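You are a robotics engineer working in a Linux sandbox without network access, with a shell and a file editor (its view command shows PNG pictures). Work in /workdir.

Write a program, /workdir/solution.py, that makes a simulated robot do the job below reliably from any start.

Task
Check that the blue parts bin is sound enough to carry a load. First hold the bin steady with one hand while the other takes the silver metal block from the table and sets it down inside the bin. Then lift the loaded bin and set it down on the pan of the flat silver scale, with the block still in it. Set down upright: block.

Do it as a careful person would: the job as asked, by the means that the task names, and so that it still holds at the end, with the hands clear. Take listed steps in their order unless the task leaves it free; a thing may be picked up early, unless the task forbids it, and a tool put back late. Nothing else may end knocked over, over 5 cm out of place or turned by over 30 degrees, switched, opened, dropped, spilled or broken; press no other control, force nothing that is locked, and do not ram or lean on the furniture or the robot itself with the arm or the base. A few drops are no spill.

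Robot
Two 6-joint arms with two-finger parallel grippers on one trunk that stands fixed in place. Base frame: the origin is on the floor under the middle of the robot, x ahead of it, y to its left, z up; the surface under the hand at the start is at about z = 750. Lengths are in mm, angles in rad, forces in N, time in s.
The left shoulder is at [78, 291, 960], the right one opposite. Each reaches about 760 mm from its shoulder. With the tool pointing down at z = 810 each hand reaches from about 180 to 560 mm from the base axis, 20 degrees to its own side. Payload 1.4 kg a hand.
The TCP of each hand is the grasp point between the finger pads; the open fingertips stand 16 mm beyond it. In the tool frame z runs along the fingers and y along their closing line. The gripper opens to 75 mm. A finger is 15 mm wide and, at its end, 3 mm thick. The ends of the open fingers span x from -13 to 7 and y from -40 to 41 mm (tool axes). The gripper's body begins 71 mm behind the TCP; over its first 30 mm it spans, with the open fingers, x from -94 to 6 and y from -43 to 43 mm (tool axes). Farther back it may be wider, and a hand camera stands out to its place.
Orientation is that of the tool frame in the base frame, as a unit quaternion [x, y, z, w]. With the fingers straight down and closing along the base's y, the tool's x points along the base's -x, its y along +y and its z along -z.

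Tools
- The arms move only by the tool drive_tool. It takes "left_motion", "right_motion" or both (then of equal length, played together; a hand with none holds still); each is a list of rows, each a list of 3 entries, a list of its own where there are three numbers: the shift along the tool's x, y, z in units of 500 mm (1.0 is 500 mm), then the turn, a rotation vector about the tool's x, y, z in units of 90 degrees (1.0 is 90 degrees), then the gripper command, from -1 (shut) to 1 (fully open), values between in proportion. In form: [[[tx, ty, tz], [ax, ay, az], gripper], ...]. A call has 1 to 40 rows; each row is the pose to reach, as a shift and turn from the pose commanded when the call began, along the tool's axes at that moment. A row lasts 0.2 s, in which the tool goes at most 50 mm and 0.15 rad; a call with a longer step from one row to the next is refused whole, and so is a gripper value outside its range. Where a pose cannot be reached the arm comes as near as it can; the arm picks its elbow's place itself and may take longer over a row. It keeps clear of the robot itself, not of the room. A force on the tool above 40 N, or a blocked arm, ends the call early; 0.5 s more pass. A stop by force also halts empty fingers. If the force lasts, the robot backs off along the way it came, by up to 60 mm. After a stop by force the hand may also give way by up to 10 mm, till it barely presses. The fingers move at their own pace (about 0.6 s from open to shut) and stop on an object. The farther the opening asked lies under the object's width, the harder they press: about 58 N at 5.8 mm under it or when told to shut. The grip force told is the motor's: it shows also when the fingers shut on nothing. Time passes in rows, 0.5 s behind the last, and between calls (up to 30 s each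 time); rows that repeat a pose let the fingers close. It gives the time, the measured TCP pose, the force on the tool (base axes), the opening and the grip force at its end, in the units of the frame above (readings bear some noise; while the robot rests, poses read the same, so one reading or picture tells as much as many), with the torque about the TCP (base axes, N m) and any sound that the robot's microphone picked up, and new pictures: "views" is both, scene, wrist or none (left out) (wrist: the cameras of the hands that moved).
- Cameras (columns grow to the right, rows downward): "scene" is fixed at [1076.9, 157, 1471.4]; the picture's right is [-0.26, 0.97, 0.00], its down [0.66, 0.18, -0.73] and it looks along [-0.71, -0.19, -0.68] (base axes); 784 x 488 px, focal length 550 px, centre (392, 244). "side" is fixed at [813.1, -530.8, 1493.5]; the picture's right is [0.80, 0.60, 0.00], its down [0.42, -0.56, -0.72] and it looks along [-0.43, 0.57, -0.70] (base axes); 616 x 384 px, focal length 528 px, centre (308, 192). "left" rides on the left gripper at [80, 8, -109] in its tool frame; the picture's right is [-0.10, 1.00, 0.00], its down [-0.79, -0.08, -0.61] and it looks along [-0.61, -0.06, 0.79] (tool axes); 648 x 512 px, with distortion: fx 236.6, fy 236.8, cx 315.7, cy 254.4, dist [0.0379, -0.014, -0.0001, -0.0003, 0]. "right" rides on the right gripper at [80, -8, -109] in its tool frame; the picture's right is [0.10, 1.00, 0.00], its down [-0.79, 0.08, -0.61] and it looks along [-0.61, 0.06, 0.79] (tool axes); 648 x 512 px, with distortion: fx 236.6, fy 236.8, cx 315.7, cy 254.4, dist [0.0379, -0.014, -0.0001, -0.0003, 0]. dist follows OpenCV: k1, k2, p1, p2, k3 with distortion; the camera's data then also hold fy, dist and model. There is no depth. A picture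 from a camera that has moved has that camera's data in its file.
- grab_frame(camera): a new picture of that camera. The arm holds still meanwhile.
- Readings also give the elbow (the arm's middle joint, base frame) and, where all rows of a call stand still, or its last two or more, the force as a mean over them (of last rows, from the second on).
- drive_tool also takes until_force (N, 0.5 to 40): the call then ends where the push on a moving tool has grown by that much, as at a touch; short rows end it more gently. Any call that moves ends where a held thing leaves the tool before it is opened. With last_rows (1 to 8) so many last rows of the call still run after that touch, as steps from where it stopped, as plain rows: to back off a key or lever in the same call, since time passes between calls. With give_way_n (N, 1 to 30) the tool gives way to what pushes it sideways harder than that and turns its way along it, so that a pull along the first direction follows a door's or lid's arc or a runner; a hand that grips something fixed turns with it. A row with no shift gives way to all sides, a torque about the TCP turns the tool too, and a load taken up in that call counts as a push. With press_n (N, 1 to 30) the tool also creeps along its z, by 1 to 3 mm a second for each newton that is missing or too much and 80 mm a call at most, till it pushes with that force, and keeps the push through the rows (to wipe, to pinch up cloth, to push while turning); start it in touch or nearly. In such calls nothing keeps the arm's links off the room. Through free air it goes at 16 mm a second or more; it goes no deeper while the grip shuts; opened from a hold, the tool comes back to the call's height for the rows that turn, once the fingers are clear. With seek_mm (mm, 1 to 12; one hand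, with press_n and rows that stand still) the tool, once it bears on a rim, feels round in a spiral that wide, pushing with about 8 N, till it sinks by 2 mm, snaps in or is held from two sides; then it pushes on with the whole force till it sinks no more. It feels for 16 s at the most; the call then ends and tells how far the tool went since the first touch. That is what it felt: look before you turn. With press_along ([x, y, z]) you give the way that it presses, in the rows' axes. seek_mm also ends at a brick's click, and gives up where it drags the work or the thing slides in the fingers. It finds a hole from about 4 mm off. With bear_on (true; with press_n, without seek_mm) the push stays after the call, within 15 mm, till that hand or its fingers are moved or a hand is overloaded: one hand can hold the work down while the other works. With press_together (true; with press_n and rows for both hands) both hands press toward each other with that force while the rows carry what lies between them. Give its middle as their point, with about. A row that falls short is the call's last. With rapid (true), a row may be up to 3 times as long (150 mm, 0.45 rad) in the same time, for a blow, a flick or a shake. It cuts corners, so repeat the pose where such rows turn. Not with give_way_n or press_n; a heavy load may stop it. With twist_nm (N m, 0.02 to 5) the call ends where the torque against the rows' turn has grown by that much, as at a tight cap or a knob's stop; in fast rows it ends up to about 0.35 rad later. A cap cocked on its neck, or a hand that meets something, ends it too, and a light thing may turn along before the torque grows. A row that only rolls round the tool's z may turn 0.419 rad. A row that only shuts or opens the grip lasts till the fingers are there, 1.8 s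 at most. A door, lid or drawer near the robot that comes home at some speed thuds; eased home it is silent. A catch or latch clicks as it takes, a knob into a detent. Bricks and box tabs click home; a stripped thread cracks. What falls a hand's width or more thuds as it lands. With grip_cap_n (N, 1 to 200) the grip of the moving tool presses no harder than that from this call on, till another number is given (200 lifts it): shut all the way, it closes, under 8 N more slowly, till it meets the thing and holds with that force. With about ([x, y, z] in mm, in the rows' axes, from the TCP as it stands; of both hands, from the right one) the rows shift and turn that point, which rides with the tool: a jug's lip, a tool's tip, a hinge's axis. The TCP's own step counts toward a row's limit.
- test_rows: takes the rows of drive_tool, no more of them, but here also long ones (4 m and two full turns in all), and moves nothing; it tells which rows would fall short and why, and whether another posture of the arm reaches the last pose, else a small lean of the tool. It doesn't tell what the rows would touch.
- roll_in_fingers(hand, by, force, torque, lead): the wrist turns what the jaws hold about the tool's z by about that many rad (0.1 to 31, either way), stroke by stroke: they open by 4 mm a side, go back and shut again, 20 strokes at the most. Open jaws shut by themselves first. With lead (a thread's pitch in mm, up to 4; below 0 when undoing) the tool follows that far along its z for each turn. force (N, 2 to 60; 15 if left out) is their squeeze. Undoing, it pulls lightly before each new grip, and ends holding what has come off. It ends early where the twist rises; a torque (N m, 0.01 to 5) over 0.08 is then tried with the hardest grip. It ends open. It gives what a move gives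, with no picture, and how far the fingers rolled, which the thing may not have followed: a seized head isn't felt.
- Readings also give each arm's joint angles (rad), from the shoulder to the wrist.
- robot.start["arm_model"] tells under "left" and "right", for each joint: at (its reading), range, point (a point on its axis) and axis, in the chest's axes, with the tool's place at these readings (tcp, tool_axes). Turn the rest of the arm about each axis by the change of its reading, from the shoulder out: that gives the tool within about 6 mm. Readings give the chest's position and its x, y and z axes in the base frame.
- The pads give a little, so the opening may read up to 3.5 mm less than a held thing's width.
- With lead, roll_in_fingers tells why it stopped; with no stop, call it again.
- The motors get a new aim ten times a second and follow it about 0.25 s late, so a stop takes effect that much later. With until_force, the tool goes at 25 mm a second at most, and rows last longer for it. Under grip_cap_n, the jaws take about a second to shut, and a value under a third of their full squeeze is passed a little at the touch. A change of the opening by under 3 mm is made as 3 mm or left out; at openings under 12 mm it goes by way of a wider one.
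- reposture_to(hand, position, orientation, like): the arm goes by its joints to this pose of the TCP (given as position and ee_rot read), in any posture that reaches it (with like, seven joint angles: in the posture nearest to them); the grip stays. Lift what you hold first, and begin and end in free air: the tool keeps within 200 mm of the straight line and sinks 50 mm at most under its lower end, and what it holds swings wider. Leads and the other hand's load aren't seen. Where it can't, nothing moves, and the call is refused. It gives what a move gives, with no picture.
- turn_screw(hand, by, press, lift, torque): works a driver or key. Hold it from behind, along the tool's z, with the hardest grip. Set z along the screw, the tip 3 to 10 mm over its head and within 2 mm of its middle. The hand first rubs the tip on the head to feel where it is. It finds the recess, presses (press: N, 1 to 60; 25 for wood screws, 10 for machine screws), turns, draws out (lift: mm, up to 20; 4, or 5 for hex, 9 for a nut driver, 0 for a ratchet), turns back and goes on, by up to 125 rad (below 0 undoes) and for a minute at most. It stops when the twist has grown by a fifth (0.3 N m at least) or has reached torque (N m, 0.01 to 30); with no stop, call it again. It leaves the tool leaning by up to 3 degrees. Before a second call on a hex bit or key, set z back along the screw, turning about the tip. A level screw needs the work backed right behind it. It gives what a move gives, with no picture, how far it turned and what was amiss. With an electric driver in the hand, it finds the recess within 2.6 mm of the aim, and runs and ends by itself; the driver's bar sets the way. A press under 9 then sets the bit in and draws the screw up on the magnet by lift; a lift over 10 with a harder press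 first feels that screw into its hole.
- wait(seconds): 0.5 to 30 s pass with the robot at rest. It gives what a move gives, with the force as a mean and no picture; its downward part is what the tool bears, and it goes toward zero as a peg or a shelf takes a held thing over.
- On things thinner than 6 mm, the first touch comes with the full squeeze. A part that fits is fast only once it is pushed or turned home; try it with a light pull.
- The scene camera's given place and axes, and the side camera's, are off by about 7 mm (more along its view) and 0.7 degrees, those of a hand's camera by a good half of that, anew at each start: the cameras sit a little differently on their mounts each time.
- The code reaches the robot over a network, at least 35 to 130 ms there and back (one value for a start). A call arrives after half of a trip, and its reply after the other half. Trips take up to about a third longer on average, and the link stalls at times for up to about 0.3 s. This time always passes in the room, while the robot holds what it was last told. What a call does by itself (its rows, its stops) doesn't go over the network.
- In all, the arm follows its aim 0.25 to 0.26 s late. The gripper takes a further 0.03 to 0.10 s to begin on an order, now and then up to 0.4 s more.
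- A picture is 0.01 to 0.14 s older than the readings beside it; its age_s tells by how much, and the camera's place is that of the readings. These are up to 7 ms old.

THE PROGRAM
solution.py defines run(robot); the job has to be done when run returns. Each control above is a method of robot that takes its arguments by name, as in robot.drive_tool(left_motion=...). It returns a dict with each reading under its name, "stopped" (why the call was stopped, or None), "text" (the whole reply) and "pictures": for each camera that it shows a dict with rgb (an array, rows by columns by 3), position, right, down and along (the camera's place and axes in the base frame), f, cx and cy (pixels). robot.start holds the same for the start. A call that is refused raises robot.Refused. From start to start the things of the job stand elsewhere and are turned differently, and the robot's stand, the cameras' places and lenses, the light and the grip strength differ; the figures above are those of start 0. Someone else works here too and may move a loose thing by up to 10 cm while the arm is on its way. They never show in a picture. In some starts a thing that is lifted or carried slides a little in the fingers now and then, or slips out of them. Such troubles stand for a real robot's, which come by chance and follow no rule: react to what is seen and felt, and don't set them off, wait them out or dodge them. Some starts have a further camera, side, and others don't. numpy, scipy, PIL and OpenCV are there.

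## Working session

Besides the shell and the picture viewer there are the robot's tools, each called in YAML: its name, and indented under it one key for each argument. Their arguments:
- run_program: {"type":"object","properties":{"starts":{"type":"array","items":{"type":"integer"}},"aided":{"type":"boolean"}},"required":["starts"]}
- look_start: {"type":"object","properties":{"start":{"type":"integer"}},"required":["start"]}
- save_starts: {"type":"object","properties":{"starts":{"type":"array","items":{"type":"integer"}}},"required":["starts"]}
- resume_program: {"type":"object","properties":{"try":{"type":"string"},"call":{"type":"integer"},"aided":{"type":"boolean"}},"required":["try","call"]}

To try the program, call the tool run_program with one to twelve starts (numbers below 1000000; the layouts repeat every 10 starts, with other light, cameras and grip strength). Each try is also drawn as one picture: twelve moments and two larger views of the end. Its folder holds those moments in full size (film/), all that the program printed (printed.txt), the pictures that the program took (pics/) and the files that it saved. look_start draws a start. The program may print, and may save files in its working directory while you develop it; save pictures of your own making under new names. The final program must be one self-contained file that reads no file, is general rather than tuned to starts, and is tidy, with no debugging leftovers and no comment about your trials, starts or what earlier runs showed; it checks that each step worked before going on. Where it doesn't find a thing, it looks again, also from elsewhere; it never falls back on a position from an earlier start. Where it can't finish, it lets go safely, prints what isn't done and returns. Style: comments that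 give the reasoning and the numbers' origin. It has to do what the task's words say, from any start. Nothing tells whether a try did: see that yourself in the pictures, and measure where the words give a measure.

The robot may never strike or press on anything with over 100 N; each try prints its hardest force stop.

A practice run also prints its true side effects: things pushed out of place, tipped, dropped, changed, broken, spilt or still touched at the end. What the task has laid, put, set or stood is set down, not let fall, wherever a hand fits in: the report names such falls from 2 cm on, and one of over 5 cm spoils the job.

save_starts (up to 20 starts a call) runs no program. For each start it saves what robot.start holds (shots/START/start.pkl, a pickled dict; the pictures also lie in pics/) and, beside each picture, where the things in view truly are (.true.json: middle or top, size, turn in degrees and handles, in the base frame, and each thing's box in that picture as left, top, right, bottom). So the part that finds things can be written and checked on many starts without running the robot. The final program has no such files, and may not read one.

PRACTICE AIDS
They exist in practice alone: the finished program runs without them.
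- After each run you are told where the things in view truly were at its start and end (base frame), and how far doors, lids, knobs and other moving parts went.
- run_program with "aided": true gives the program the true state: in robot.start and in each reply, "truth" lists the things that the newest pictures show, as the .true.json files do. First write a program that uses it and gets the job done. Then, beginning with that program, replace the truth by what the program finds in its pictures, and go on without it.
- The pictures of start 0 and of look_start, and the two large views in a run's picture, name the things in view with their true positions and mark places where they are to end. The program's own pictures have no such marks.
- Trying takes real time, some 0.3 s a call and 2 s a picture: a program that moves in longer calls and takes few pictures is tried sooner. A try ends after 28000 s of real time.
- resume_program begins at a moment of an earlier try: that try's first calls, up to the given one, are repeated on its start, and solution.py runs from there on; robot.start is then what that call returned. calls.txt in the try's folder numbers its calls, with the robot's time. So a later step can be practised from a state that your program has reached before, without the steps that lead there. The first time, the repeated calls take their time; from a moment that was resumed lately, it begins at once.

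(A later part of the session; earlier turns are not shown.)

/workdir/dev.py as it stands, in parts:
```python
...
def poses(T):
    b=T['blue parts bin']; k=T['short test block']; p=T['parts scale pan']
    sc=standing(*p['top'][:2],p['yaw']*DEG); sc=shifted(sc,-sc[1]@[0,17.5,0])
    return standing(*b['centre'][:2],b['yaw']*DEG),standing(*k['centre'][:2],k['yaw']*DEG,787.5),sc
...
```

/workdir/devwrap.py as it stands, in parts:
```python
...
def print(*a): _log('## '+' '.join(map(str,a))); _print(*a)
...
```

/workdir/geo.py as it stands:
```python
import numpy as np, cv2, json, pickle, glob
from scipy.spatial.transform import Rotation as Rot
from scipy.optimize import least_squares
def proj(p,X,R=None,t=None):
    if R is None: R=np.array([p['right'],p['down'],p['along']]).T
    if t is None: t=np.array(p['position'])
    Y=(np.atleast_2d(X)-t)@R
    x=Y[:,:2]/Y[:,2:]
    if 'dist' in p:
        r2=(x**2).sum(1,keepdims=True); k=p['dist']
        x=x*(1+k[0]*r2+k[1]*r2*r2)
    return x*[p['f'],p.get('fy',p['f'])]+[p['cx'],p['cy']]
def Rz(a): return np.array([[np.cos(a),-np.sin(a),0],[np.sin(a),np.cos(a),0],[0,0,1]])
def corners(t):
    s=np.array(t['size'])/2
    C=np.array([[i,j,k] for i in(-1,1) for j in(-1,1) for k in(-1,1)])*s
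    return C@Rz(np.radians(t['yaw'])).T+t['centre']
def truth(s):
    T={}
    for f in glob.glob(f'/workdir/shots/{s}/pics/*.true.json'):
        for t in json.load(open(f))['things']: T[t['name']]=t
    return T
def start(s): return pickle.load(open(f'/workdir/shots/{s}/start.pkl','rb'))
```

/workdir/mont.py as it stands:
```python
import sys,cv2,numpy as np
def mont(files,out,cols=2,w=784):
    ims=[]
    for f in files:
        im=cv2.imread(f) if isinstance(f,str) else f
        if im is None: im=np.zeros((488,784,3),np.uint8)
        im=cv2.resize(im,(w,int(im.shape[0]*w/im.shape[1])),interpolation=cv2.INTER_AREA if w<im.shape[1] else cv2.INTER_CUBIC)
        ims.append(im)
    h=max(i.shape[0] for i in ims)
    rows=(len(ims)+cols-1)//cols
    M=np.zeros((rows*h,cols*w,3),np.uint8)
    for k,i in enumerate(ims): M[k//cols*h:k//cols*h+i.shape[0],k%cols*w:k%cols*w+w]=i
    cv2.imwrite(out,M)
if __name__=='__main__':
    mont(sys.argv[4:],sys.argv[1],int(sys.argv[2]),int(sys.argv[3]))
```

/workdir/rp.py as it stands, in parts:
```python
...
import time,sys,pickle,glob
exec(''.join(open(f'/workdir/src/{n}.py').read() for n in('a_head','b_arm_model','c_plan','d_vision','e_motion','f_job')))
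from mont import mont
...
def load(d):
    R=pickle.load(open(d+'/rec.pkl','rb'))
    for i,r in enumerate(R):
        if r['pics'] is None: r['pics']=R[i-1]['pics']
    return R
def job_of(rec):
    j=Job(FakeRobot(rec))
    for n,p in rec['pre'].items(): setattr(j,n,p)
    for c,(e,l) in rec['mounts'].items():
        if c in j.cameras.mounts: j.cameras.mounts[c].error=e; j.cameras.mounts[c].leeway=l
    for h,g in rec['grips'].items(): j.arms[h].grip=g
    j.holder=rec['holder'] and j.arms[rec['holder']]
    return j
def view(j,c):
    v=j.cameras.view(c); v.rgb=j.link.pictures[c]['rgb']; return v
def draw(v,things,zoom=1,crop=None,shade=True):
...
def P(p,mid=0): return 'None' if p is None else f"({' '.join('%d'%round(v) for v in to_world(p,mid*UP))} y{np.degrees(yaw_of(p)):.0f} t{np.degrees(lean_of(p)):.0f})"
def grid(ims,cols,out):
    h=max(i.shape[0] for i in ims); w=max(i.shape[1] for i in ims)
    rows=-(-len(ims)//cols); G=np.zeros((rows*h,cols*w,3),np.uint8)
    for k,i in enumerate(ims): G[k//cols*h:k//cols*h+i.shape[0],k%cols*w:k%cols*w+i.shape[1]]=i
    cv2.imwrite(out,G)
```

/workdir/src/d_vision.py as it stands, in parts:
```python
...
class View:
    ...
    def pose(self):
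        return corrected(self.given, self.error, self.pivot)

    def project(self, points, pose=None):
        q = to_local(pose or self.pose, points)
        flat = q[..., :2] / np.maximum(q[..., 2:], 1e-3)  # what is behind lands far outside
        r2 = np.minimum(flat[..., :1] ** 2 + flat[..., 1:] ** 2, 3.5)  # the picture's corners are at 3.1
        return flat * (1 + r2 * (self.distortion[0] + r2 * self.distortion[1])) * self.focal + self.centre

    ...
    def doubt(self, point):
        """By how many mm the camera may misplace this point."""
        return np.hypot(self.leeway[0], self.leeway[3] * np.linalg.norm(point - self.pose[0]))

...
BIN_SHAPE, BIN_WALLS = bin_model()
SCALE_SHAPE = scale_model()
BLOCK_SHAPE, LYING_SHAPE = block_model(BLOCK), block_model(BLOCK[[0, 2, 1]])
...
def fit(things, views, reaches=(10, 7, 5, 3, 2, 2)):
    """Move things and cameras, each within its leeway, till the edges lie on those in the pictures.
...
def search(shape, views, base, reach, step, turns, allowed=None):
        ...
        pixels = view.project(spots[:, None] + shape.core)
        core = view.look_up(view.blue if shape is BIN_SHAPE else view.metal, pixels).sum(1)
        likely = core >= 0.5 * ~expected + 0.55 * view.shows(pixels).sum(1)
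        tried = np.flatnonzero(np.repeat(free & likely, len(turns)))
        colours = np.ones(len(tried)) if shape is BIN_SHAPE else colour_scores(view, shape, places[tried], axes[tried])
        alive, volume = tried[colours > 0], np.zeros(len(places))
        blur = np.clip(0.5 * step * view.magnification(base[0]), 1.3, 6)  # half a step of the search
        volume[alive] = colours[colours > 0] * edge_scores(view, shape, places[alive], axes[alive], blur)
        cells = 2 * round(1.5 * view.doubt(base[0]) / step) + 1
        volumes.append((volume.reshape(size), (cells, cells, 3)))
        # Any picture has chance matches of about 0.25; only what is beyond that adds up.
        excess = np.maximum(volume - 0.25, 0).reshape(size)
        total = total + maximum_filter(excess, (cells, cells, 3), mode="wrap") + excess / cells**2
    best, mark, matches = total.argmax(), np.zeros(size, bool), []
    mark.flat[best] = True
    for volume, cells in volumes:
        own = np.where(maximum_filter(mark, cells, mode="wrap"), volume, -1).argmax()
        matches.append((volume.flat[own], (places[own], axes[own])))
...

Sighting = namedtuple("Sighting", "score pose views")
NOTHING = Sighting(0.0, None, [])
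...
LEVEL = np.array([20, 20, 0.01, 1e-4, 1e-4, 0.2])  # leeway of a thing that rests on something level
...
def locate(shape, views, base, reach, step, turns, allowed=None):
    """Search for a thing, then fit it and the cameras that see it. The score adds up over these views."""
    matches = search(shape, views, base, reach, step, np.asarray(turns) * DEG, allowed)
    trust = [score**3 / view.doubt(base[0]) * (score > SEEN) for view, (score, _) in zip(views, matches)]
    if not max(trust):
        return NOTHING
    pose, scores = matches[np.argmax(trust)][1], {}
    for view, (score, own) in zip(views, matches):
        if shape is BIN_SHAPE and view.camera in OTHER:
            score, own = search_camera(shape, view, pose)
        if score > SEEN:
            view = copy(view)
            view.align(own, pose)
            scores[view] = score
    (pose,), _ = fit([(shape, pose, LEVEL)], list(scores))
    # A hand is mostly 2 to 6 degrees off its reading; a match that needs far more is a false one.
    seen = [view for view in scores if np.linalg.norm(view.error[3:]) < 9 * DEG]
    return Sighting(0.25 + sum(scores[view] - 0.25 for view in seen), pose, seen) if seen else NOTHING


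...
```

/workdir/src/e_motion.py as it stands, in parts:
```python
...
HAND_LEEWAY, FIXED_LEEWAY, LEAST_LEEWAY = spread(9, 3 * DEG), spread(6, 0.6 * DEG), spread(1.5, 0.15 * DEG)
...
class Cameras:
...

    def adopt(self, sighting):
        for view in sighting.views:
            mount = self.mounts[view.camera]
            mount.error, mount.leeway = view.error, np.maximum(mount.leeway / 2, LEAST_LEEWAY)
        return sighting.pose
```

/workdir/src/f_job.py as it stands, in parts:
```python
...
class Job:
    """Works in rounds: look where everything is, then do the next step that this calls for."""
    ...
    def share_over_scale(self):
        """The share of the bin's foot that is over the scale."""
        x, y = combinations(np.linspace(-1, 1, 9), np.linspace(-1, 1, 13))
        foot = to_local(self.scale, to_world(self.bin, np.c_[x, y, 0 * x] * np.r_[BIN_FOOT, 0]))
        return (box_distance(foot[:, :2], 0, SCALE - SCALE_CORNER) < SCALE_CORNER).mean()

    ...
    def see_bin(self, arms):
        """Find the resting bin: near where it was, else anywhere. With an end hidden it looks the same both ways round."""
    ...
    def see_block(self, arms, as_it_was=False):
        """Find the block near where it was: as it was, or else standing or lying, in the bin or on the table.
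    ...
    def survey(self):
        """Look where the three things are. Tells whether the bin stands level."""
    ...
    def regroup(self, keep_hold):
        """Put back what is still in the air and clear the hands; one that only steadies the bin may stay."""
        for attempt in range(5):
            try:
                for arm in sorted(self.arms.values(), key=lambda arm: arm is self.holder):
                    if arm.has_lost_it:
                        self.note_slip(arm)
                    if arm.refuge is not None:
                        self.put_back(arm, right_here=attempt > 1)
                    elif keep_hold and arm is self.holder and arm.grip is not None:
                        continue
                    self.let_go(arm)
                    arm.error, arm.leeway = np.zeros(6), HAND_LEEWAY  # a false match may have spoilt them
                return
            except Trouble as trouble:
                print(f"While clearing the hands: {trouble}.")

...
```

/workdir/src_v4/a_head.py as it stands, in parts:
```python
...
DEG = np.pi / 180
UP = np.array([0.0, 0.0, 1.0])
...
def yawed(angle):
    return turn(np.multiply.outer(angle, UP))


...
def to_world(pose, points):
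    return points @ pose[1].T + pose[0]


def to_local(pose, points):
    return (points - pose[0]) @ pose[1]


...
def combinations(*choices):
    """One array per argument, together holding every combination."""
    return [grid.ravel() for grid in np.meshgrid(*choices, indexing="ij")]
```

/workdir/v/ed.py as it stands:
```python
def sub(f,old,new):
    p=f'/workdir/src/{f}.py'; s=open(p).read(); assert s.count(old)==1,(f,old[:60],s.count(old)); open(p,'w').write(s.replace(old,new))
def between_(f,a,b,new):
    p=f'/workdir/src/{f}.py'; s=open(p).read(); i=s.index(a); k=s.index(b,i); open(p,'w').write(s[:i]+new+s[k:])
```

```bash
cd /workdir; export OMP_NUM_THREADS=1 OPENBLAS_NUM_THREADS=1; cat > v/e7.py <<'E'
from ed import *
between_('d_vision','''        cells = 2 * round(1.5 * view.doubt(base[0]) / step) + 1
''','''Sighting = namedtuple''','''        cells = round(1.5 * view.doubt(base[0]) / step)
        volumes.append((volume.reshape(size), cells))
        # Any picture has chance matches of about 0.25; only what is beyond that adds up.
        excess, width = np.maximum(volume - 0.25, 0).reshape(size), 2 * cells + 1
        total = total + maximum_filter(excess, (width, width, 3), mode=("nearest", "nearest", "wrap")) + excess / width**2
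    (x, y, k), matches = np.unravel_index(total.argmax(), size), []
    for volume, cells in volumes:
        near = [np.clip(np.arange(i - cells, i + cells + 1), 0, len(offsets) - 1) for i in (x, y)]
        xs, ys, ks = combinations(*near, [k - 1, k, k + 1])
        scores = volume[xs, ys, ks % len(turns)]  # after all its turns a shape looks as it did at first
        own = scores.argmax()
        angle = turns[0] + ks[own] * (turns[1] - turns[0])
        matches.append((scores[own], (base[0] + [offsets[xs[own]], offsets[ys[own]], 0], yawed(angle) @ base[1])))
    return matches


''')
sub('d_vision','''    (pose,), _ = fit([(shape, pose, LEVEL)], list(scores))
    # A hand is mostly 2 to 6 degrees off its reading; a match that needs far more is a false one.
    seen = [view for view in scores if np.linalg.norm(view.error[3:]) < 9 * DEG]
''','''    (pose,), (shares,) = fit([(shape, pose, LEVEL)], list(scores))
    # A hand is mostly 2 to 6 degrees off its reading; a match that needs far more is false, as is one that the fit has lost.
    seen = [view for view, share in zip(scores, shares) if share > 0.25 and np.linalg.norm(view.error[3:]) < 9 * DEG]
''')
sub('f_job','''                    arm.error, arm.leeway = np.zeros(6), HAND_LEEWAY  # a false match may have spoilt them
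                return
''','''                return self.cameras.forget()
''')
sub('e_motion','''    def adopt(self, sighting):''','''    def forget(self):
        """Learn the errors anew; a false match may have spoilt them."""
        for camera, mount in self.mounts.items():
            mount.error, mount.leeway = np.zeros(6), HAND_LEEWAY if camera in self.arms else FIXED_LEEWAY

    def adopt(self, sighting):''')
E
(cd v; python3 e7.py); cat > t40.py <<'E'
import rp
from rp import *
R=load('runs/020_start49'); r=[r for r in R if r['n']==41 and r['name']=='see_block'][0]; j=job_of(r)
f=j.see_block(j.free_arms); print(f.score,P(f.pose))
r=[r for r in R if r['n']==205 and r['name']=='see_block'][0]; j=job_of(r); f=j.see_block(j.free_arms); print(f.score,f.pose and P(f.pose),P(j.bin,62),P(j.block))
v=view(j,'left'); ims=[draw(v,[(BLOCK_SHAPE,f.pose),(BIN_SHAPE,j.bin)] if f.score else [],2,(j.bin[0]+60*UP,130))]
r=[r for r in R if r['n']==205][0]; j=job_of(r); j.cameras.forget(); j.scale=R[2]['pre']['scale']; j.loaded=True
j.look_at=lambda *a:False; j.park=lambda a:None
print(j.survey(),P(j.bin,62),P(j.block),P(j.scale),j.share_over_scale(),j.loaded)
for c in('scene','side'): ims.append(draw(view(j,c),[(BIN_SHAPE,j.bin),(SCALE_SHAPE,j.scale)],2,(j.bin[0]+60*UP,130)))
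grid(ims,3,'v/f49.png')
E
python3 t40.py
```

```text
0.9907262204327856 (514 -22 791 y-43 t0)
0.6630244996585868 (437 96 772 y-46 t90) (512 68 812 y-128 t0) (586 -1 792 y-32 t0)
True (509 52 812 y-127 t0) (543 -3 791 y-39 t0) (656 148 750 y-135 t0) 0.008547008547008548 True
```

View /workdir/v/f49.png

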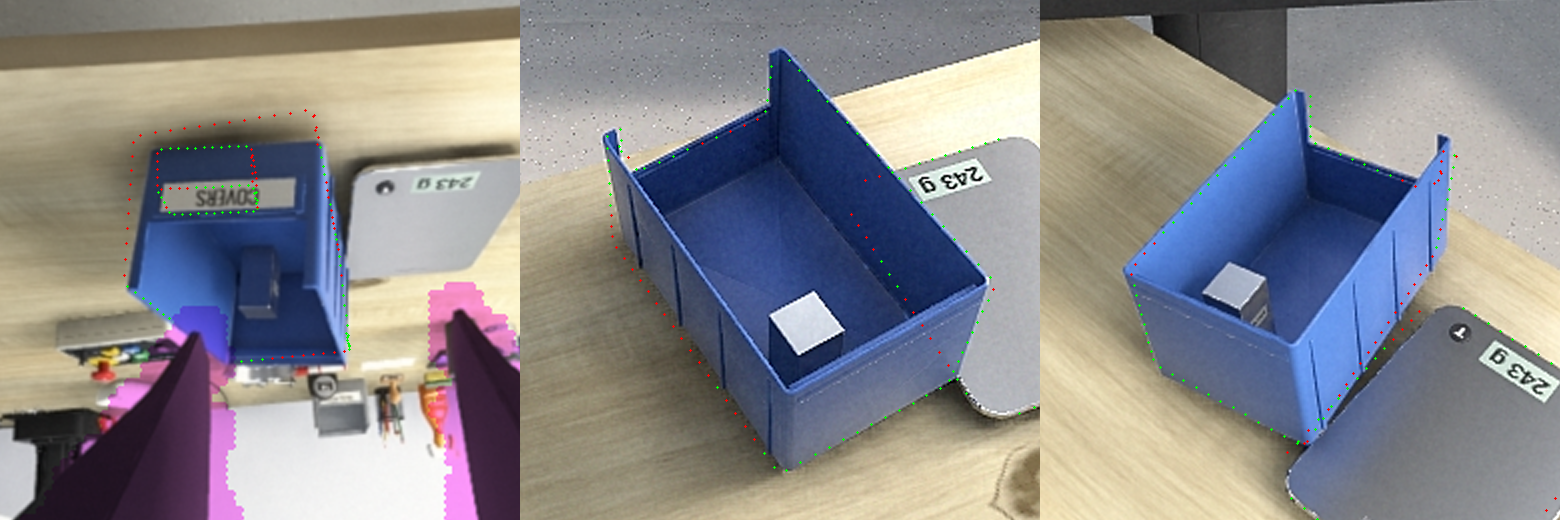

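```bash
cd /workdir; export OMP_NUM_THREADS=1 OPENBLAS_NUM_THREADS=1; cat > t41.py <<'E'
from rp import *
from dev import poses,truth,start
ims=[]
for s in (1,2,4,6):
    r=start(s); B,K,S=poses(truth(s)); j=Job(type('R',(),{'start':r})); f=j.see_bin(j.free_arms); B=j.cameras.adopt(f)
    v=max((view(j,c) for c in j.cameras.fixed),key=lambda v:-to_local(B,v.pose[0])[1])
    X,Z=np.meshgrid(np.arange(-80,80,.5),np.arange(80,0,-.5)); px=v.project(to_world(B,np.stack([X,-112.5-Z*4.5/125,Z],-1))).astype(np.float32)
    im=cv2.remap(np.ascontiguousarray(v.rgb[...,::-1]),px,None,cv2.INTER_LINEAR); im[::20,:8]=255; im[:8,::20]=255; ims.append(im)
grid(ims,4,'v/lab.png')
E
python3 t41.py
```

```text
(no output)
```

View /workdir/v/lab.png

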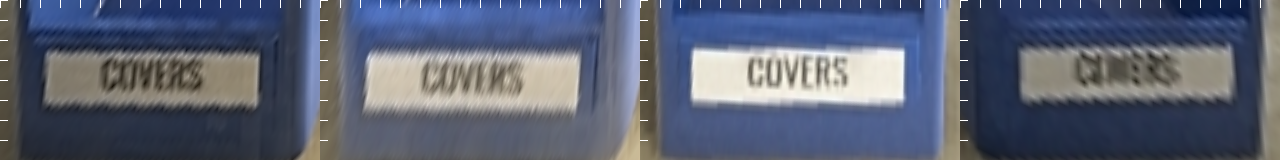

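```bash
cd /workdir && wc -l src/*.py && cat src/a_head.py src/b_arm_model.py src/c_plan.py
```

```text
  139 src/a_head.py
  151 src/b_arm_model.py
  276 src/c_plan.py
  473 src/d_vision.py
  180 src/e_motion.py
  524 src/f_job.py
 1743 total
"""Load test of the blue parts bin.

One hand grips a side wall of the bin and holds it while the other stands the
metal block inside. The holding hand then carries the bin to the scale.

Units are mm and rad, in the robot's base frame. A pose is a pair (place, axes):
a point and a rotation matrix whose columns are the thing's own x, y and z.
The frames of bin and scale have their origin under their middle, the block's
is in its middle; the bin's low front and the scale's display lie towards -y.
"""
import itertools
from collections import namedtuple
from copy import copy
from types import SimpleNamespace

import cv2
import numpy as np
from scipy.ndimage import map_coordinates, maximum_filter
from scipy.spatial.distance import cdist
from scipy.spatial.transform import Rotation

DEG = np.pi / 180
UP = np.array([0.0, 0.0, 1.0])
OTHER = {"left": "right", "right": "left"}
TABLE_Z, FULL_OPENING = 750.0, 75.0  # from the robot's description

# Sizes of the things, measured in pictures.
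BIN_TOP = np.array([74.5, 117.0])   # half width and length, outside, at the rim
BIN_FOOT = np.array([71.0, 112.5])  # the same at the foot: the walls taper
BIN_HEIGHT, BIN_FRONT_HEIGHT = 125.0, 68.0
BIN_WALL, BIN_FLOOR = 3.0, 4.0      # thicknesses
BIN_POST = 11.0                     # strip of full height on each side of the low front
BIN_LEDGE = 10.0                    # stacking ledge inside the back wall
BLOCK = np.array([18.0, 18.0, 37.5])  # half sizes
LABEL_RISE = 7.5                      # the label on one of its faces is this far above the middle
LABEL, LABEL_TEXT = np.array([11.0, 6.0]), np.array([9.0, 2.0])  # half sizes
SCALE = np.array([85.0, 110.0])       # half sizes
SCALE_HEIGHT, SCALE_CORNER = 18.0, 20.0
PAN = np.array([0.0, 17.5, SCALE_HEIGHT])  # middle of the plate beyond the display
TARE, TARE_RADIUS = np.array([55.0, -86.0, SCALE_HEIGHT]), 9.0


class Trouble(Exception):
    """A step did not work; the job looks again and goes on from what it sees."""


# ---------------------------------------------------------------- geometry

def turn(vector):
    """Rotation matrix (or matrices) of rotation vector(s)."""
    vector = np.asarray(vector, float)
    return Rotation.from_rotvec(vector.reshape(-1, 3)).as_matrix().reshape(vector.shape + (3,))


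def turn_vector(axes):
    return Rotation.from_matrix(axes).as_rotvec()


def yawed(angle):
    return turn(np.multiply.outer(angle, UP))


def standing(x, y, yaw, z=TABLE_Z):
    return np.array([x, y, z], float), yawed(yaw)


def yaw_of(pose):
    return np.arctan2(pose[1][1, 0], pose[1][0, 0])


def lean_of(pose):
    """Angle between the thing's z and the vertical."""
    return np.arccos(np.clip(pose[1][2, 2], -1, 1))


def is_upright(pose):
    return lean_of(pose) < np.pi / 4


def is_lying(pose):
    return abs(lean_of(pose) - np.pi / 2) < np.pi / 4


def to_world(pose, points):
    return points @ pose[1].T + pose[0]


def to_local(pose, points):
    return (points - pose[0]) @ pose[1]


def compose(outer, inner):
    return to_world(outer, inner[0]), outer[1] @ inner[1]


def inverse(pose):
    return -pose[0] @ pose[1], pose[1].T


def shifted(pose, by):
    return pose[0] + by, pose[1]


def at_height(pose, z):
    return np.r_[pose[0][:2], z], pose[1]


def gap(a, b):
    """Distance and angle between two poses."""
    return np.linalg.norm(a[0] - b[0]), np.linalg.norm(turn_vector(a[1].T @ b[1]))


def differ(a, b, distance, angle):
    """Whether two poses are more than this distance or this angle apart."""
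    return np.any(np.greater(gap(a, b), (distance, angle)))


def between(a, b, shares):
    """Poses (as arrays) at these shares of the straight way from a to b."""
    shares = np.asarray(shares, float)[:, None]
    return a[0] + shares * (b[0] - a[0]), a[1] @ turn(shares * turn_vector(a[1].T @ b[1]))


def tool_axes(heading, tilt):
    """Fingers down with the camera looking along heading, then tipped forward by tilt."""
    return yawed(heading) @ turn(np.multiply.outer(tilt, [0.0, -1.0, 0.0])) @ np.diag([-1.0, 1.0, -1.0])


def box_distance(points, middle, half):
    """Signed distance from an axis-parallel box."""
    q = np.abs(points - middle) - half
    outside = np.maximum(q, 0)
    return np.sqrt(np.einsum("...i,...i", outside, outside)) + np.minimum(q.max(-1), 0)


def combinations(*choices):
    """One array per argument, together holding every combination."""
    return [grid.ravel() for grid in np.meshgrid(*choices, indexing="ij")]


# ---------------------------------------------------------------- reach and clearance

# Link sizes and joint ranges as robot.start["arm_model"] tells them. The arm is a
# swivel, three parallel hinges (shoulder, elbow, wrist), a wrist yaw and a roll.
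SWIVEL = {"left": np.array([60.0, 300.0, 960.0]), "right": np.array([60.0, -300.0, 960.0])}
SHOULDER_OUT, UPPER_ARM, FOREARM, WRIST_LINK = 20.0, 264.0, 252.3, 74.1
YAW_POINT = np.array([-44.0, 0.0, -166.0])  # where yaw and roll axes cross, tool frame
ELBOW_ZERO, ELBOW_MAX, WRIST_MAX, ROLL_MAX = 0.24, 3.05, 1.53, 2.05
# The plate that carries both arms, and the mast on it (middle, half sizes), from pictures.
TRUNK_BOXES = [([30, 0, 860], [105, 420, 35]), ([0, 0, 1200], [35, 35, 350])]


def posture(hand, places, axes):
    """Inverse kinematics for arrays of tool poses.

    Gives the slack to the nearest limit (in mm; a joint's slack counts 2 mm a
    degree; below zero is out of reach) and balls (centres, radii) along the arm.
    """
    crossing = places + axes @ YAW_POINT
    out = (crossing - SWIVEL[hand]) * [1, 1, 0]
    out /= np.linalg.norm(out, axis=1, keepdims=True)
    along = axes[:, :, 2]
    pitch = np.arctan2((along * out).sum(1), along[:, 2]) % (2 * np.pi)  # from straight up
    wrist_yaw = np.arcsin(np.clip((along * np.cross(UP, out)).sum(1), -1, 1))

    def direction(angle):
        return np.sin(angle)[:, None] * out + np.cos(angle)[:, None] * UP

    shoulder = SWIVEL[hand] + SHOULDER_OUT * out
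    wrist = crossing - WRIST_LINK * direction(pitch)
    ahead, above = ((wrist - shoulder) * out).sum(1), (wrist - shoulder)[:, 2]
    span = np.hypot(ahead, above)
    bend = np.arccos(np.clip((span**2 - UPPER_ARM**2 - FOREARM**2) / (2 * UPPER_ARM * FOREARM), -1, 1))
    raised = np.arctan2(ahead, above) - np.arctan2(FOREARM * np.sin(bend), UPPER_ARM + FOREARM * np.cos(bend))
    elbow = shoulder + UPPER_ARM * direction(raised)
    front, facing = direction(pitch - np.pi / 2), -axes[:, :, 0]
    roll = np.arctan2((np.cross(front, facing) * along).sum(1), (front * facing).sum(1))
    joints = np.min([ELBOW_MAX - ELBOW_ZERO - bend, WRIST_MAX - np.abs(pitch - raised - bend - ELBOW_ZERO),
                     WRIST_MAX - np.abs(wrist_yaw), ROLL_MAX - np.abs(roll)], axis=0)
    slack = np.minimum(UPPER_ARM + FOREARM - span, 2 * joints / DEG)

    links = [shoulder + share * (elbow - shoulder) for share in np.linspace(0, 1, 6)]
    links += [elbow + share * (wrist - elbow) for share in np.linspace(0, 1, 7)[1:]]
    links += [crossing, crossing + 35 * front, crossing + 65 * front]  # the yaw motor stands out in front
    return slack, (np.stack(links, axis=1), np.full(len(links), 40.0))


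def hand_balls(opening):
    """Balls (centres in the tool frame, radii) that fill fingers, body and camera."""
    balls = []
    # A finger is a wedge: 3 mm thick and 15 wide at the tip, 22 thick and 100 wide at its root.
    for z, front, count in ((14, -7, 2), (-2, -21, 2), (-22, -38, 3), (-42, -58, 3), (-61, -86, 5)):
        radius = np.interp(z, [-70, 16], [11, 1.5])
        for x in np.linspace(front, 7 - radius, count):
            balls += [(x, side * (opening / 2 + radius), z, radius) for side in (-1, 1)]
    balls += [(x, y, -85, 16) for x in np.linspace(-80, -8, 4) for y in (-29, 0, 29)]
    balls += [(-44, 0, z, 32) for z in (-115, -140)] + [(-82, 0, -108, 16)]
    balls += [(x, 0, -121, 12) for x in (0, 20, 40, 60)] + [(89, 0, -120, 22)]
    balls = np.array(balls, float)
    return balls[:, :3], balls[:, 3]


def arm_balls(hand, places, axes, opening):
    """The balls of hand and arm in the base frame, for arrays of tool poses."""
    links, link_radii = posture(hand, places, axes)[1]
    centres, radii = hand_balls(opening)
    centres = places[:, None] + centres @ axes.transpose(0, 2, 1)
    return np.concatenate([centres, links], axis=1), np.r_[radii, link_radii]


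def balls_at(hand, tool, opening):
    centres, radii = arm_balls(hand, tool[0][None], tool[1][None], opening)
    return centres[0], radii


def bin_distance(pose, points):
    """Distance of points from the bin's walls."""
    q = to_local(pose, points)
    q[..., 0] = np.abs(q[..., 0])  # the two sides are alike
    (w, l), h = BIN_TOP - BIN_WALL, BIN_HEIGHT / 2
    boxes = [([w, 0, h], [BIN_WALL, l + BIN_WALL, h]),
             ([0, l - BIN_LEDGE / 2, h], [w, BIN_LEDGE / 2 + BIN_WALL, h]),
             ([0, -l, BIN_FRONT_HEIGHT / 2], [w, BIN_WALL, BIN_FRONT_HEIGHT / 2]),
             ([w - BIN_POST / 2, -l, h], [BIN_POST / 2, BIN_WALL, h])]
    return np.min([box_distance(q, *box) for box in boxes], axis=0)


class Room:
    """What a hand has to keep clear of: table, trunk and, where given, bin, block and the other arm."""

    AMPLE = 30.0  # more clearance than this is not worked out

    def __init__(self, bin_pose=None, block=None, other_arm=None, is_bare=None):
        self.bin_pose, self.is_bare = bin_pose, is_bare
        # Each obstacle is a box around it (middle, half sizes) and its distance function.
        self.obstacles = [(*box, lambda q, box=box: box_distance(q, *box)) for box in TRUNK_BOXES]
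        if bin_pose is not None:
            half = np.r_[BIN_TOP, BIN_HEIGHT / 2]
            self.obstacles.append((to_world(bin_pose, half * UP), np.abs(bin_pose[1]) @ half,
                                   lambda q: bin_distance(bin_pose, q)))
        if block is not None:
            self.obstacles.append((block[0], np.abs(block[1]) @ BLOCK,
                                   lambda q: box_distance(to_local(block, q), 0, BLOCK)))
        if other_arm is not None:
            centres, radii = other_arm
            radii = radii + 15  # both arms are off by some mm, and the robot keeps a margin of its own
            low, high = (centres - radii[:, None]).min(0), (centres + radii[:, None]).max(0)
            self.obstacles.append(((low + high) / 2, (high - low) / 2, lambda q: (cdist(q, centres) - radii).min(1)))

    def check(self, hand, places, axes, opening):
        """Slack to the arm's limits and clearance, for arrays of tool poses."""
        centres, radii = arm_balls(hand, places, axes, opening)
        gaps = centres[..., 2] - TABLE_Z + 8  # fingertips may work close to the table
        for middle, half, distance in self.obstacles:
            near = (np.abs(centres - middle) - half).max(-1) < radii + self.AMPLE
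            gaps[near] = np.minimum(gaps[near], distance(centres[near]))
        return posture(hand, places, axes)[0], np.minimum((gaps - radii).min(1), self.AMPLE)

    def check_lift(self, hand, places, axes, opening, rise):
        """The worst slack and clearance on a vertical way of this length above each pose."""
        slack = np.minimum(posture(hand, places, axes)[0], posture(hand, places + rise * UP, axes)[0])
        clearance = np.full(len(slack), self.AMPLE)
        for share in (0, 0.25, 0.5, 1):
            alive = (slack > 0) & (clearance > 0)
            if alive.any():
                found = self.check(hand, places[alive] + share * rise * UP, axes[alive], opening)[1]
                clearance[alive] = np.minimum(clearance[alive], found)
        return slack, clearance

    def clutter_cost(self, hand, places, axes, opening):
        """Grows with the parts of a leaning hand that come within 70 mm of the table where it is not seen to be bare."""
        if self.is_bare is None:
            return 0
        centres, radii = arm_balls(hand, places, axes, opening)
        risky = centres[..., 2] - radii < TABLE_Z + 70
        risky[risky] = ~self.is_bare(centres[risky] * [1, 1, 0] + TABLE_Z * UP)
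        return 1.5 * np.sqrt(risky @ radii / 20)

    def check_way(self, hand, poses, opening):
        """The worst slack and clearance on straight lines through these poses."""
        legs = [between(a, b, np.linspace(0, 1, 9)[1:]) for a, b in zip(poses, poses[1:])]
        slack, clearance = self.check(hand, *map(np.concatenate, zip(*legs)), opening)
        return slack.min(), clearance.min()


def shortfall(value, enough, least):
    """Cost of a margin: none from enough on, 1 at the least allowed, infinite below it."""
    cost = np.clip((enough - value) / (enough - least), 0, 1) ** 2
    return np.where(value >= least, cost, np.inf)



# ---------------------------------------------------------------- planning

WALL_OPENING = 44.0   # fingers this far apart go over the wall: 20 mm spare a side
WALL_DEPTH = 24.0     # TCP under the rim; deeper, the leaning hand's body would meet the rim
WALL_RISE = 65.0      # from here above the grip the fingertips are 30 mm clear of the rim
CARRY_HEIGHT = 52.0   # bin's foot over the table: 31 mm over the tare button
BLOCK_OPENING = 66.0  # 15 mm spare a side
LOOSE_OPENING = 52.0  # to let go of the block between the bin's walls
BLOCK_DEPTH = 14.0    # TCP under the block's top: the whole pads bear, the body stays over the rim
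OVER_RIM = 24.0       # the carried block's foot passes this high over the rim
BLOCK_RISE = BIN_HEIGHT + OVER_RIM
LOW_RISE = 35.0       # enough for a block that stays away from the bin
REGRIP_COST = 8.0     # of a hold that will not do for carrying as well
DETOUR_COST = 30.0    # of setting the block down elsewhere first
CAMERA = np.array([80.0, 0.0, -109.0])  # on the hand, tool frame
BEST_SIGHT = 0.25     # off the tool's z: the picture begins at -0.16 rad, the fingertips come in at 0.57
# A free hand waits here, out of the other's way, with its camera on bin and scale.
PARK = {hand: (np.array([330.0, side * 310.0, 1010.0]), tool_axes(-side * 0.7, 0.7))
        for hand, side in (("left", 1), ("right", -1))}


def by_cost(cost, poses, most=None):
    """(cost, pose) of those among arrays of poses that are possible, best first."""
    return [(cost[k], (poses[0][k], poses[1][k])) for k in np.argsort(cost)[:most] if np.isfinite(cost[k])]


def tare_clearance(scale, places, axes):
    """Gap between the tare button and the foot of the bin, for arrays of bin poses."""
    button = ((to_world(scale, TARE) - places)[:, None] @ axes)[:, 0, :2]
    return box_distance(button, 0, BIN_FOOT) - TARE_RADIUS


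def plan_goal(hand, grip, bin_pose, scale):
    """Cost and pose of the best place on the pan for a bin held at grip (tool pose in the bin's frame).

    The bin is longer than the pan, and would cover the tare button in most headings;
< truncated 87 characters >each allow.
    """
    shifts = np.arange(-42.0, 43.0, 6.0)
    dx, dy, swing = combinations(shifts, shifts, np.arange(-120, 121, 7.5) * DEG)
    places = to_world(scale, PAN + np.c_[dx, dy, 0 * dx])
    axes = yawed(yaw_of(bin_pose) + swing)
    cost = (np.hypot(dx, dy) / 25) ** 2 + 3 * shortfall(tare_clearance(scale, places, axes), 32, 17) + 0.2 * swing**2
    keep = np.isfinite(cost)
    places, axes, cost = places[keep], axes[keep], cost[keep]
    tool = places + axes @ grip[0], axes @ grip[1]
    # The loaded arm sags, so its command has to reach higher than the tool gets.
    slack = np.minimum(posture(hand, *tool)[0], posture(hand, tool[0] + 45 * UP, tool[1])[0])
    cost = cost + 3 * shortfall(slack, 35, 8)
    best = cost.argmin()
    return cost[best], (places[best], axes[best])


def plan_leg(hand, grip, here, goal, scale, is_bare):
    """The bin's pose after the next 75 mm or so of its way to goal.

    The way may bend once, to keep the bin from over its neighbours and from over
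    the tare button: it would press that if it were to slip.
    """
    # Here a pose is x, y and the turn from here; 100 mm count as much as 1 rad.
    end = np.r_[(goal[0] - here[0])[:2], 100 * turn_vector(goal[1] @ here[1].T)[2]]
    offsets = np.transpose(combinations(*[np.arange(-100.0, 101.0, 25.0)] * 3))
    bends, shares = end / 2 + offsets, np.linspace(0, 1, 7)[1:, None, None]
    way = np.concatenate([shares * bends, bends + shares * (end - bends)]).reshape(-1, 3)
    places, axes = here[0] + way * [1, 1, 0], yawed(way[:, 2] / 100) @ here[1]
    rim = np.array([bin_point(*np.roll([side, along], k), 0) for k in (0, 1) for side in (-1.1, 1.1) for along in np.linspace(-1, 1, 5)])
    clutter = 1 - is_bare((places[:, None] + rim @ axes.transpose(0, 2, 1)) * [1, 1, 0] + TABLE_Z * UP).mean(1)
    button = np.clip(1 - tare_clearance(scale, places, axes) / 17, 0, 1)
    slack = posture(hand, places + axes @ grip[0] + 30 * UP, axes @ grip[1])[0]  # the command is higher than the sagging tool
    risk = (6 * button + 10 * clutter + np.clip(3 - slack / 5, 0, None) ** 2).reshape(2, len(shares), -1).mean(1)
    lengths = np.linalg.norm([bends, end - bends], axis=2)
    bend_cost = np.where(offsets.any(1), np.where(lengths[0] > 25, 20, np.inf), 0)  # a bend has to be worth it
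    best = ((lengths * (1 + risk)).sum(0) + bend_cost).argmin()
    leg = bends[best] if offsets[best].any() else end
    leg = leg / np.ceil(np.linalg.norm(leg) / 80)
    return here[0] + leg * [1, 1, 0], yawed(leg[2] / 100) @ here[1]


def plan_grips(hand, bin_pose, block):
    """Grips on the bin's side walls, as (cost, tool pose in the bin's frame), best first.

    The hand leans in the plane of the wall: the scale is beyond the reach of one that points down.
    """
    side, way, back, tilt = combinations([-1, 1], [-1, 1], [-30.0, 0.0, 18.0, 30.0, 42.0, 60.0],
                                         np.array([0, 20, 35, 45, 52, 58, 64]) * DEG)
    wall = np.interp(BIN_HEIGHT - WALL_DEPTH, [0, BIN_HEIGHT], [BIN_FOOT[0], BIN_TOP[0]]) - BIN_WALL / 2
    places = np.c_[side * wall, -way * back, np.full(len(side), BIN_HEIGHT - WALL_DEPTH)]
    axes = tool_axes(way * np.pi / 2, tilt)
    room = Room(bin_pose, block, balls_at(OTHER[hand], PARK[OTHER[hand]], FULL_OPENING))
    slack, clearance = room.check_lift(hand, to_world(bin_pose, places), bin_pose[1] @ axes, WALL_OPENING, WALL_RISE)
    # The inner finger must not shut on the post or the ledge at the wall's end; its back is 7 mm from the TCP.
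    end = BIN_TOP[1] - BIN_WALL - BIN_LEDGE * (way < 0) - back - WALL_DEPTH * np.tan(tilt) - 7 / np.cos(tilt)
    # Away from the middle the load twists the wall between the pads.
    cost = 2 * shortfall(slack, 35, 8) + 2 * shortfall(clearance, 12, 3) + 2 * shortfall(end, 32, 16) + (back / 45) ** 2
    return by_cost(cost + 0.5 * tilt**2, (places, axes))


def plan_carries(bin_pose, block, scale):
    """Grips of both hands, as (cost, hand, grip, cost of carrying to the pan by it)."""
    return [(cost, hand, grip, plan_goal(hand, grip, bin_pose, scale)[0])
            for hand in OTHER for cost, grip in plan_grips(hand, bin_pose, block)]


def plan_carry(bin_pose, block, scale):
    """The hand and the grip that carry the bin to the pan best; None and None if there are none."""
    options = [(cost + carry, hand, grip) for cost, hand, grip, carry in plan_carries(bin_pose, block, scale) if np.isfinite(carry)]
    return min(options, key=lambda option: option[0], default=[None] * 3)[1:]


def plan_picks(hand, block, room):
    """Grips on the block, as (cost, tool pose in the block's frame), best first.

    One that lies or stands on its head is taken by a hand that leans so far that it can give it a quarter turn.
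    """
    slants = np.array([45, 52, 58, 65, 78, 90, 102, 115, 122, 128, 135])
    tilts = np.array([-15, 0, 15, 25, 35, 45]) if is_upright(block) else np.r_[slants, -slants]
    quarter, tilt = combinations(np.arange(4), tilts * DEG)
    axes = tool_axes(quarter * np.pi / 2, tilt)
    # The TCP is off the middle towards the hand; across by 4 mm, to keep the fingertips off the ground.
    places = -np.sign(axes[:, :, 2].round(6)) * ([0, 0, BLOCK[2] - BLOCK_DEPTH] if is_upright(block) else [4, 4, 12])
    rise = BLOCK_RISE if is_upright(block) else LOW_RISE + 2 * BLOCK[0]
    tool = to_world(block, places), block[1] @ axes
    slack, clearance = room.check_lift(hand, *tool, BLOCK_OPENING, rise)
    cost = 2 * shortfall(slack, 35, 8) + 4 * shortfall(clearance, 25, 4) + room.clutter_cost(hand, *tool, BLOCK_OPENING)
    return by_cost(cost + np.arccos(np.clip(-tool[1][:, 2, 2], -1, 1)) ** 2, (places, axes))


def spot_costs(hand, hold, places, axes, room):
    """What it costs to set the block down at arrays of poses; hold is the tool's pose in the block's frame."""
    tool = places + axes @ hold[0], axes @ hold[1]
    slack, clearance = room.check_lift(hand, *tool, LOOSE_OPENING, BLOCK_RISE)
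    return 2 * shortfall(slack, 35, 8) + 4 * shortfall(clearance, 25, 7) + room.clutter_cost(hand, *tool, LOOSE_OPENING)


def plan_spots(hand, hold, bin_pose, grip, room):
    """Upright block poses in the bin, as (cost, pose), best first."""
    x, y, yaw = combinations(np.arange(-24.0, 25.0, 12.0), np.arange(-66.0, 67.0, 22.0), np.arange(0, 360, 15) * DEG)
    places, axes = to_world(bin_pose, np.c_[x, y, np.full(len(x), BIN_FLOOR + BLOCK[2])]), bin_pose[1] @ yawed(yaw)
    # In line with the carrying hand and near to it, the block twists that grip least.
    twist = ((y - grip[0][1]) / 90) ** 2 + ((x - grip[0][0]) / 200) ** 2
    walls = shortfall(bin_distance(bin_pose, places) - np.hypot(*BLOCK[:2]), 28, 12)
    return by_cost(spot_costs(hand, hold, places, axes, room) + 2 * walls + twist, (places, axes), 12)


def block_way(block, spot, bin_pose):
    """The block's poses on its way: straight up, across, and over the spot. It rises over the rim only near the bin."""
    track = to_local(bin_pose, between(block, spot, np.linspace(0, 1, 12))[0])
    rise = BLOCK_RISE if box_distance(track[:, :2], 0, BIN_TOP).min() < 65 else LOW_RISE
    return [at_height(pose, TABLE_Z + rise + BLOCK[2]) for pose in (block, spot)]


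def plan_transfer(hand, block, bin_pose, room, spots_for):
    """Cost, hold and spot of the best way for this hand to take the block to one of spots_for(hold)."""
    best = np.inf, None, None
    for pick_cost, hold in plan_picks(hand, block, room):
        if pick_cost >= best[0]:
            break
        for spot_cost, spot in spots_for(hold):
            if pick_cost + spot_cost >= best[0]:
                break
            if min(room.check_way(hand, [compose(p, hold) for p in block_way(block, spot, bin_pose)], 2 * BLOCK[0])) > 5:
                best = pick_cost + spot_cost, hold, spot
    return best


def plan_loading(hand, block, bin_pose, grip, room):
    """Cost, hold and spot for standing the block in the bin that the other hand holds at grip."""
    if not is_upright(block):
        return np.inf, None, None
    return plan_transfer(hand, block, bin_pose, room, lambda hold: plan_spots(hand, hold, bin_pose, grip, room))


def plan_hold(bin_pose, block, scale):
    """Cost, hand and grip for holding the bin so that the other hand can load the block, or at least get at it."""
    options = sorted(((cost + min(carry, REGRIP_COST), hand, grip) for cost, hand, grip, carry
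                      in plan_carries(bin_pose, block, scale)), key=lambda option: option[0])
    able = {hand: bool(plan_picks(OTHER[hand], block, Room(bin_pose))) for hand in OTHER}
    best = np.inf, None, None
    for cost, hand, grip in options:
        if cost + 1.5 >= best[0]:  # loading seldom costs less, so the rest cannot win
            break
        room = Room(bin_pose, other_arm=balls_at(hand, compose(bin_pose, grip), BIN_WALL))
        picks = able[hand] and plan_picks(OTHER[hand], block, room)
        if picks:
            cost += min(plan_loading(OTHER[hand], block, bin_pose, grip, room)[0], DETOUR_COST + picks[0][0])
            if cost < best[0]:
                best = cost, hand, grip
    return best


def plan_clearing(hand, loader, block, bin_pose, room):
    """Cost, hold and spot for taking the block to a place that is handy for the loader and has bare table around it.

    It is stood up there if one grip can do that. Else it is laid across the loader's arm,
    its top outwards, so that the wide range of the wrist's yaw can stand it up next.
    """
    places = np.transpose(combinations(np.arange(150, 620, 30), np.arange(-480, 481, 30), [TABLE_Z]))
    around = np.transpose(combinations(*[np.arange(-60, 61, 10)] * 2, [0]))
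    places = places[room.is_bare(places[:, None] + around[np.linalg.norm(around, axis=1) <= 60]).mean(1) > 0.97]
    out = (places - SWIVEL[loader])[:, :2]
    handy = np.linalg.norm(out, axis=1) - 290  # from the middle of the reach of a hand that points down
    place_cost = (np.linalg.norm(places - block[0], axis=1) / 200) ** 2 + (handy / 60) ** 2
    for roomy in box_distance(to_local(bin_pose, places)[:, :2], 0, BIN_TOP), box_distance(places, *TRUNK_BOXES[0]) - 30:
        place_cost += 3 * shortfall(roomy, 150, 70)
    index, yaw = combinations(np.argsort(place_cost)[:30], np.arange(0, 360, 20) * DEG)
    outwards = np.sign(SWIVEL[loader][1]) * np.sin(yaw - np.arctan2(out[index, 1], out[index, 0]))
    second_grip = 25 - 10 * outwards

    def spots_for(hold):
        ways = [(0, BLOCK[2], np.eye(3))]
        if not is_upright(block):
            up = -np.sign(hold[1][:, 2].round(6)) * [1, 1, 0]  # lying, the face towards the hand is up
            ways.append((second_grip, BLOCK[0], np.array([UP, np.cross(up, UP), up])))
        spots = []
        for extra, height, axes in ways:
            poses = places[index] + height * UP, yawed(yaw) @ axes
            spots += by_cost(extra + place_cost[index] + spot_costs(hand, hold, *poses, room), poses, 12)
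        return sorted(spots, key=lambda spot: spot[0])

    return plan_transfer(hand, block, bin_pose, room, spots_for)


def plan_shift(hand, grip, bin_pose, block, is_bare):
    """A pose on bare table where the bin is clearly farther from the block or nearer to the loader; else None."""
    shifts = np.transpose(combinations(*[np.arange(-135.0, 136.0, 15.0)] * 2, [0]))
    foot = np.transpose(combinations(*(np.linspace(-half, half, 15) for half in BIN_FOOT + 15), [0]))
    free = is_bare(to_world(bin_pose, foot) + shifts[:, None]).mean(1) > 0.97
    roomy = [box_distance(to_local(bin_pose, block[0] - share * shifts)[:, :2], 0, BIN_TOP) for share in np.linspace(0, 1, 6)]
    free &= np.min(roomy, axis=0) >= np.minimum(roomy[0], 70)  # it must not pass over the block
    place, axes = compose(bin_pose, grip)
    slack = posture(hand, place + shifts + (CARRY_HEIGHT + 45) * UP, np.tile(axes, (len(shifts), 1, 1)))[0]
    # Beyond these distances from their shoulders the hands get in each other's way. Room round the block goes first.
    far = sum(np.maximum(np.linalg.norm((bin_pose[0] + shifts - SWIVEL[which])[:, :2], axis=1) - limit, 0) ** 2
              for which, limit in ((hand, 550), (OTHER[hand], 490))) / np.where(roomy[0] < 80, 100, 50) ** 2
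    cost = np.linalg.norm(shifts, axis=1) / 150 - np.minimum(roomy[-1], 180) / 40 + far
    gain = np.where(free, cost[len(cost) // 2] - cost - shortfall(slack, 35, 8), 0)
    return shifted(bin_pose, shifts[gain.argmax()]) if gain.max() > 0.3 else None


def plan_view(hand, target, side, room):
    """Tool poses, as (cost, pose), whose camera sees target as nearly from the direction side as can be."""
    heading, tilt, aside, distance = combinations(np.arange(-150, 151, 30) * DEG, np.arange(-0.6, 1.0, 0.3),
                                                  [-0.6, 0.0, 0.6], [190.0, 250.0, 330.0])
    axes = tool_axes(heading, tilt)
    sight = np.einsum("nij,nj->ni", axes, np.c_[np.full(len(aside), -np.tan(BEST_SIGHT)), aside, np.ones(len(aside))])
    sight /= np.linalg.norm(sight, axis=1, keepdims=True)
    places = target - distance[:, None] * sight - axes @ CAMERA
    slack, clearance = room.check(hand, places, axes, FULL_OPENING)
    cost = 6 * (1 + sight @ side) + (distance / 400) ** 2 + shortfall(slack, 35, 10) + shortfall(clearance, 30, 20)
    cost += shortfall(places[:, 2] - TABLE_Z, 150, 120)  # over whatever else lies about
    if room.bin_pose is not None:
        cost[np.isfinite(bin_hits(room.bin_pose, target, -sight))] = np.inf
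    return by_cost(cost, (places, axes), 10)


def plan_look(hand, tool, target, rise, next_rise, room, opening):
    """A tool pose this much higher, with a free way down to next_rise, whose camera has target clear of the fingers."""
    behind = tool[1][:, 0] * [1, 1, 0] / np.linalg.norm(tool[1][:2, 0])
    options = []
    for back, upright in itertools.product(rise * np.array([-0.3, 0, 0.3, 0.6, 0.9]), (-0.5, -0.25, 0, 0.25, 0.5)):
        pose = tool[0] + rise * UP + back * behind, tool[1] @ turn([0, upright, 0])
        x, _, z = to_local(pose, target) - CAMERA
        slack, clearance = room.check_way(hand, [shifted(tool, next_rise * UP), pose], opening)
        cost = ((np.arctan2(-x, z) - BEST_SIGHT) / 0.3) ** 2 + max(0, 25 - slack) / 5 + max(0, 20 - clearance) / 3
        options.append((cost + (220 * upright / rise) ** 2 + (back / rise) ** 2 / 4, pose))
    return min(options, key=lambda option: option[0])[1]


def plan_route(hand, start, goal, room, opening):
    """Tool poses by which an empty hand gets to goal: directly, else higher up, else by way of its parking pose."""
    high = [at_height(pose, max(pose[0][2], PARK[hand][0][2])) for pose in (start, goal)]
    routes = [[goal], [high[0], goal], [high[1], goal], [*high, goal], [PARK[hand], goal], [high[0], PARK[hand], high[1], goal]]
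    margins = [min(*room.check_way(hand, [start] + route, opening), 20) - len(route) for route in routes]
    return routes[int(np.argmax(margins))] if max(margins) > -5 else None
```

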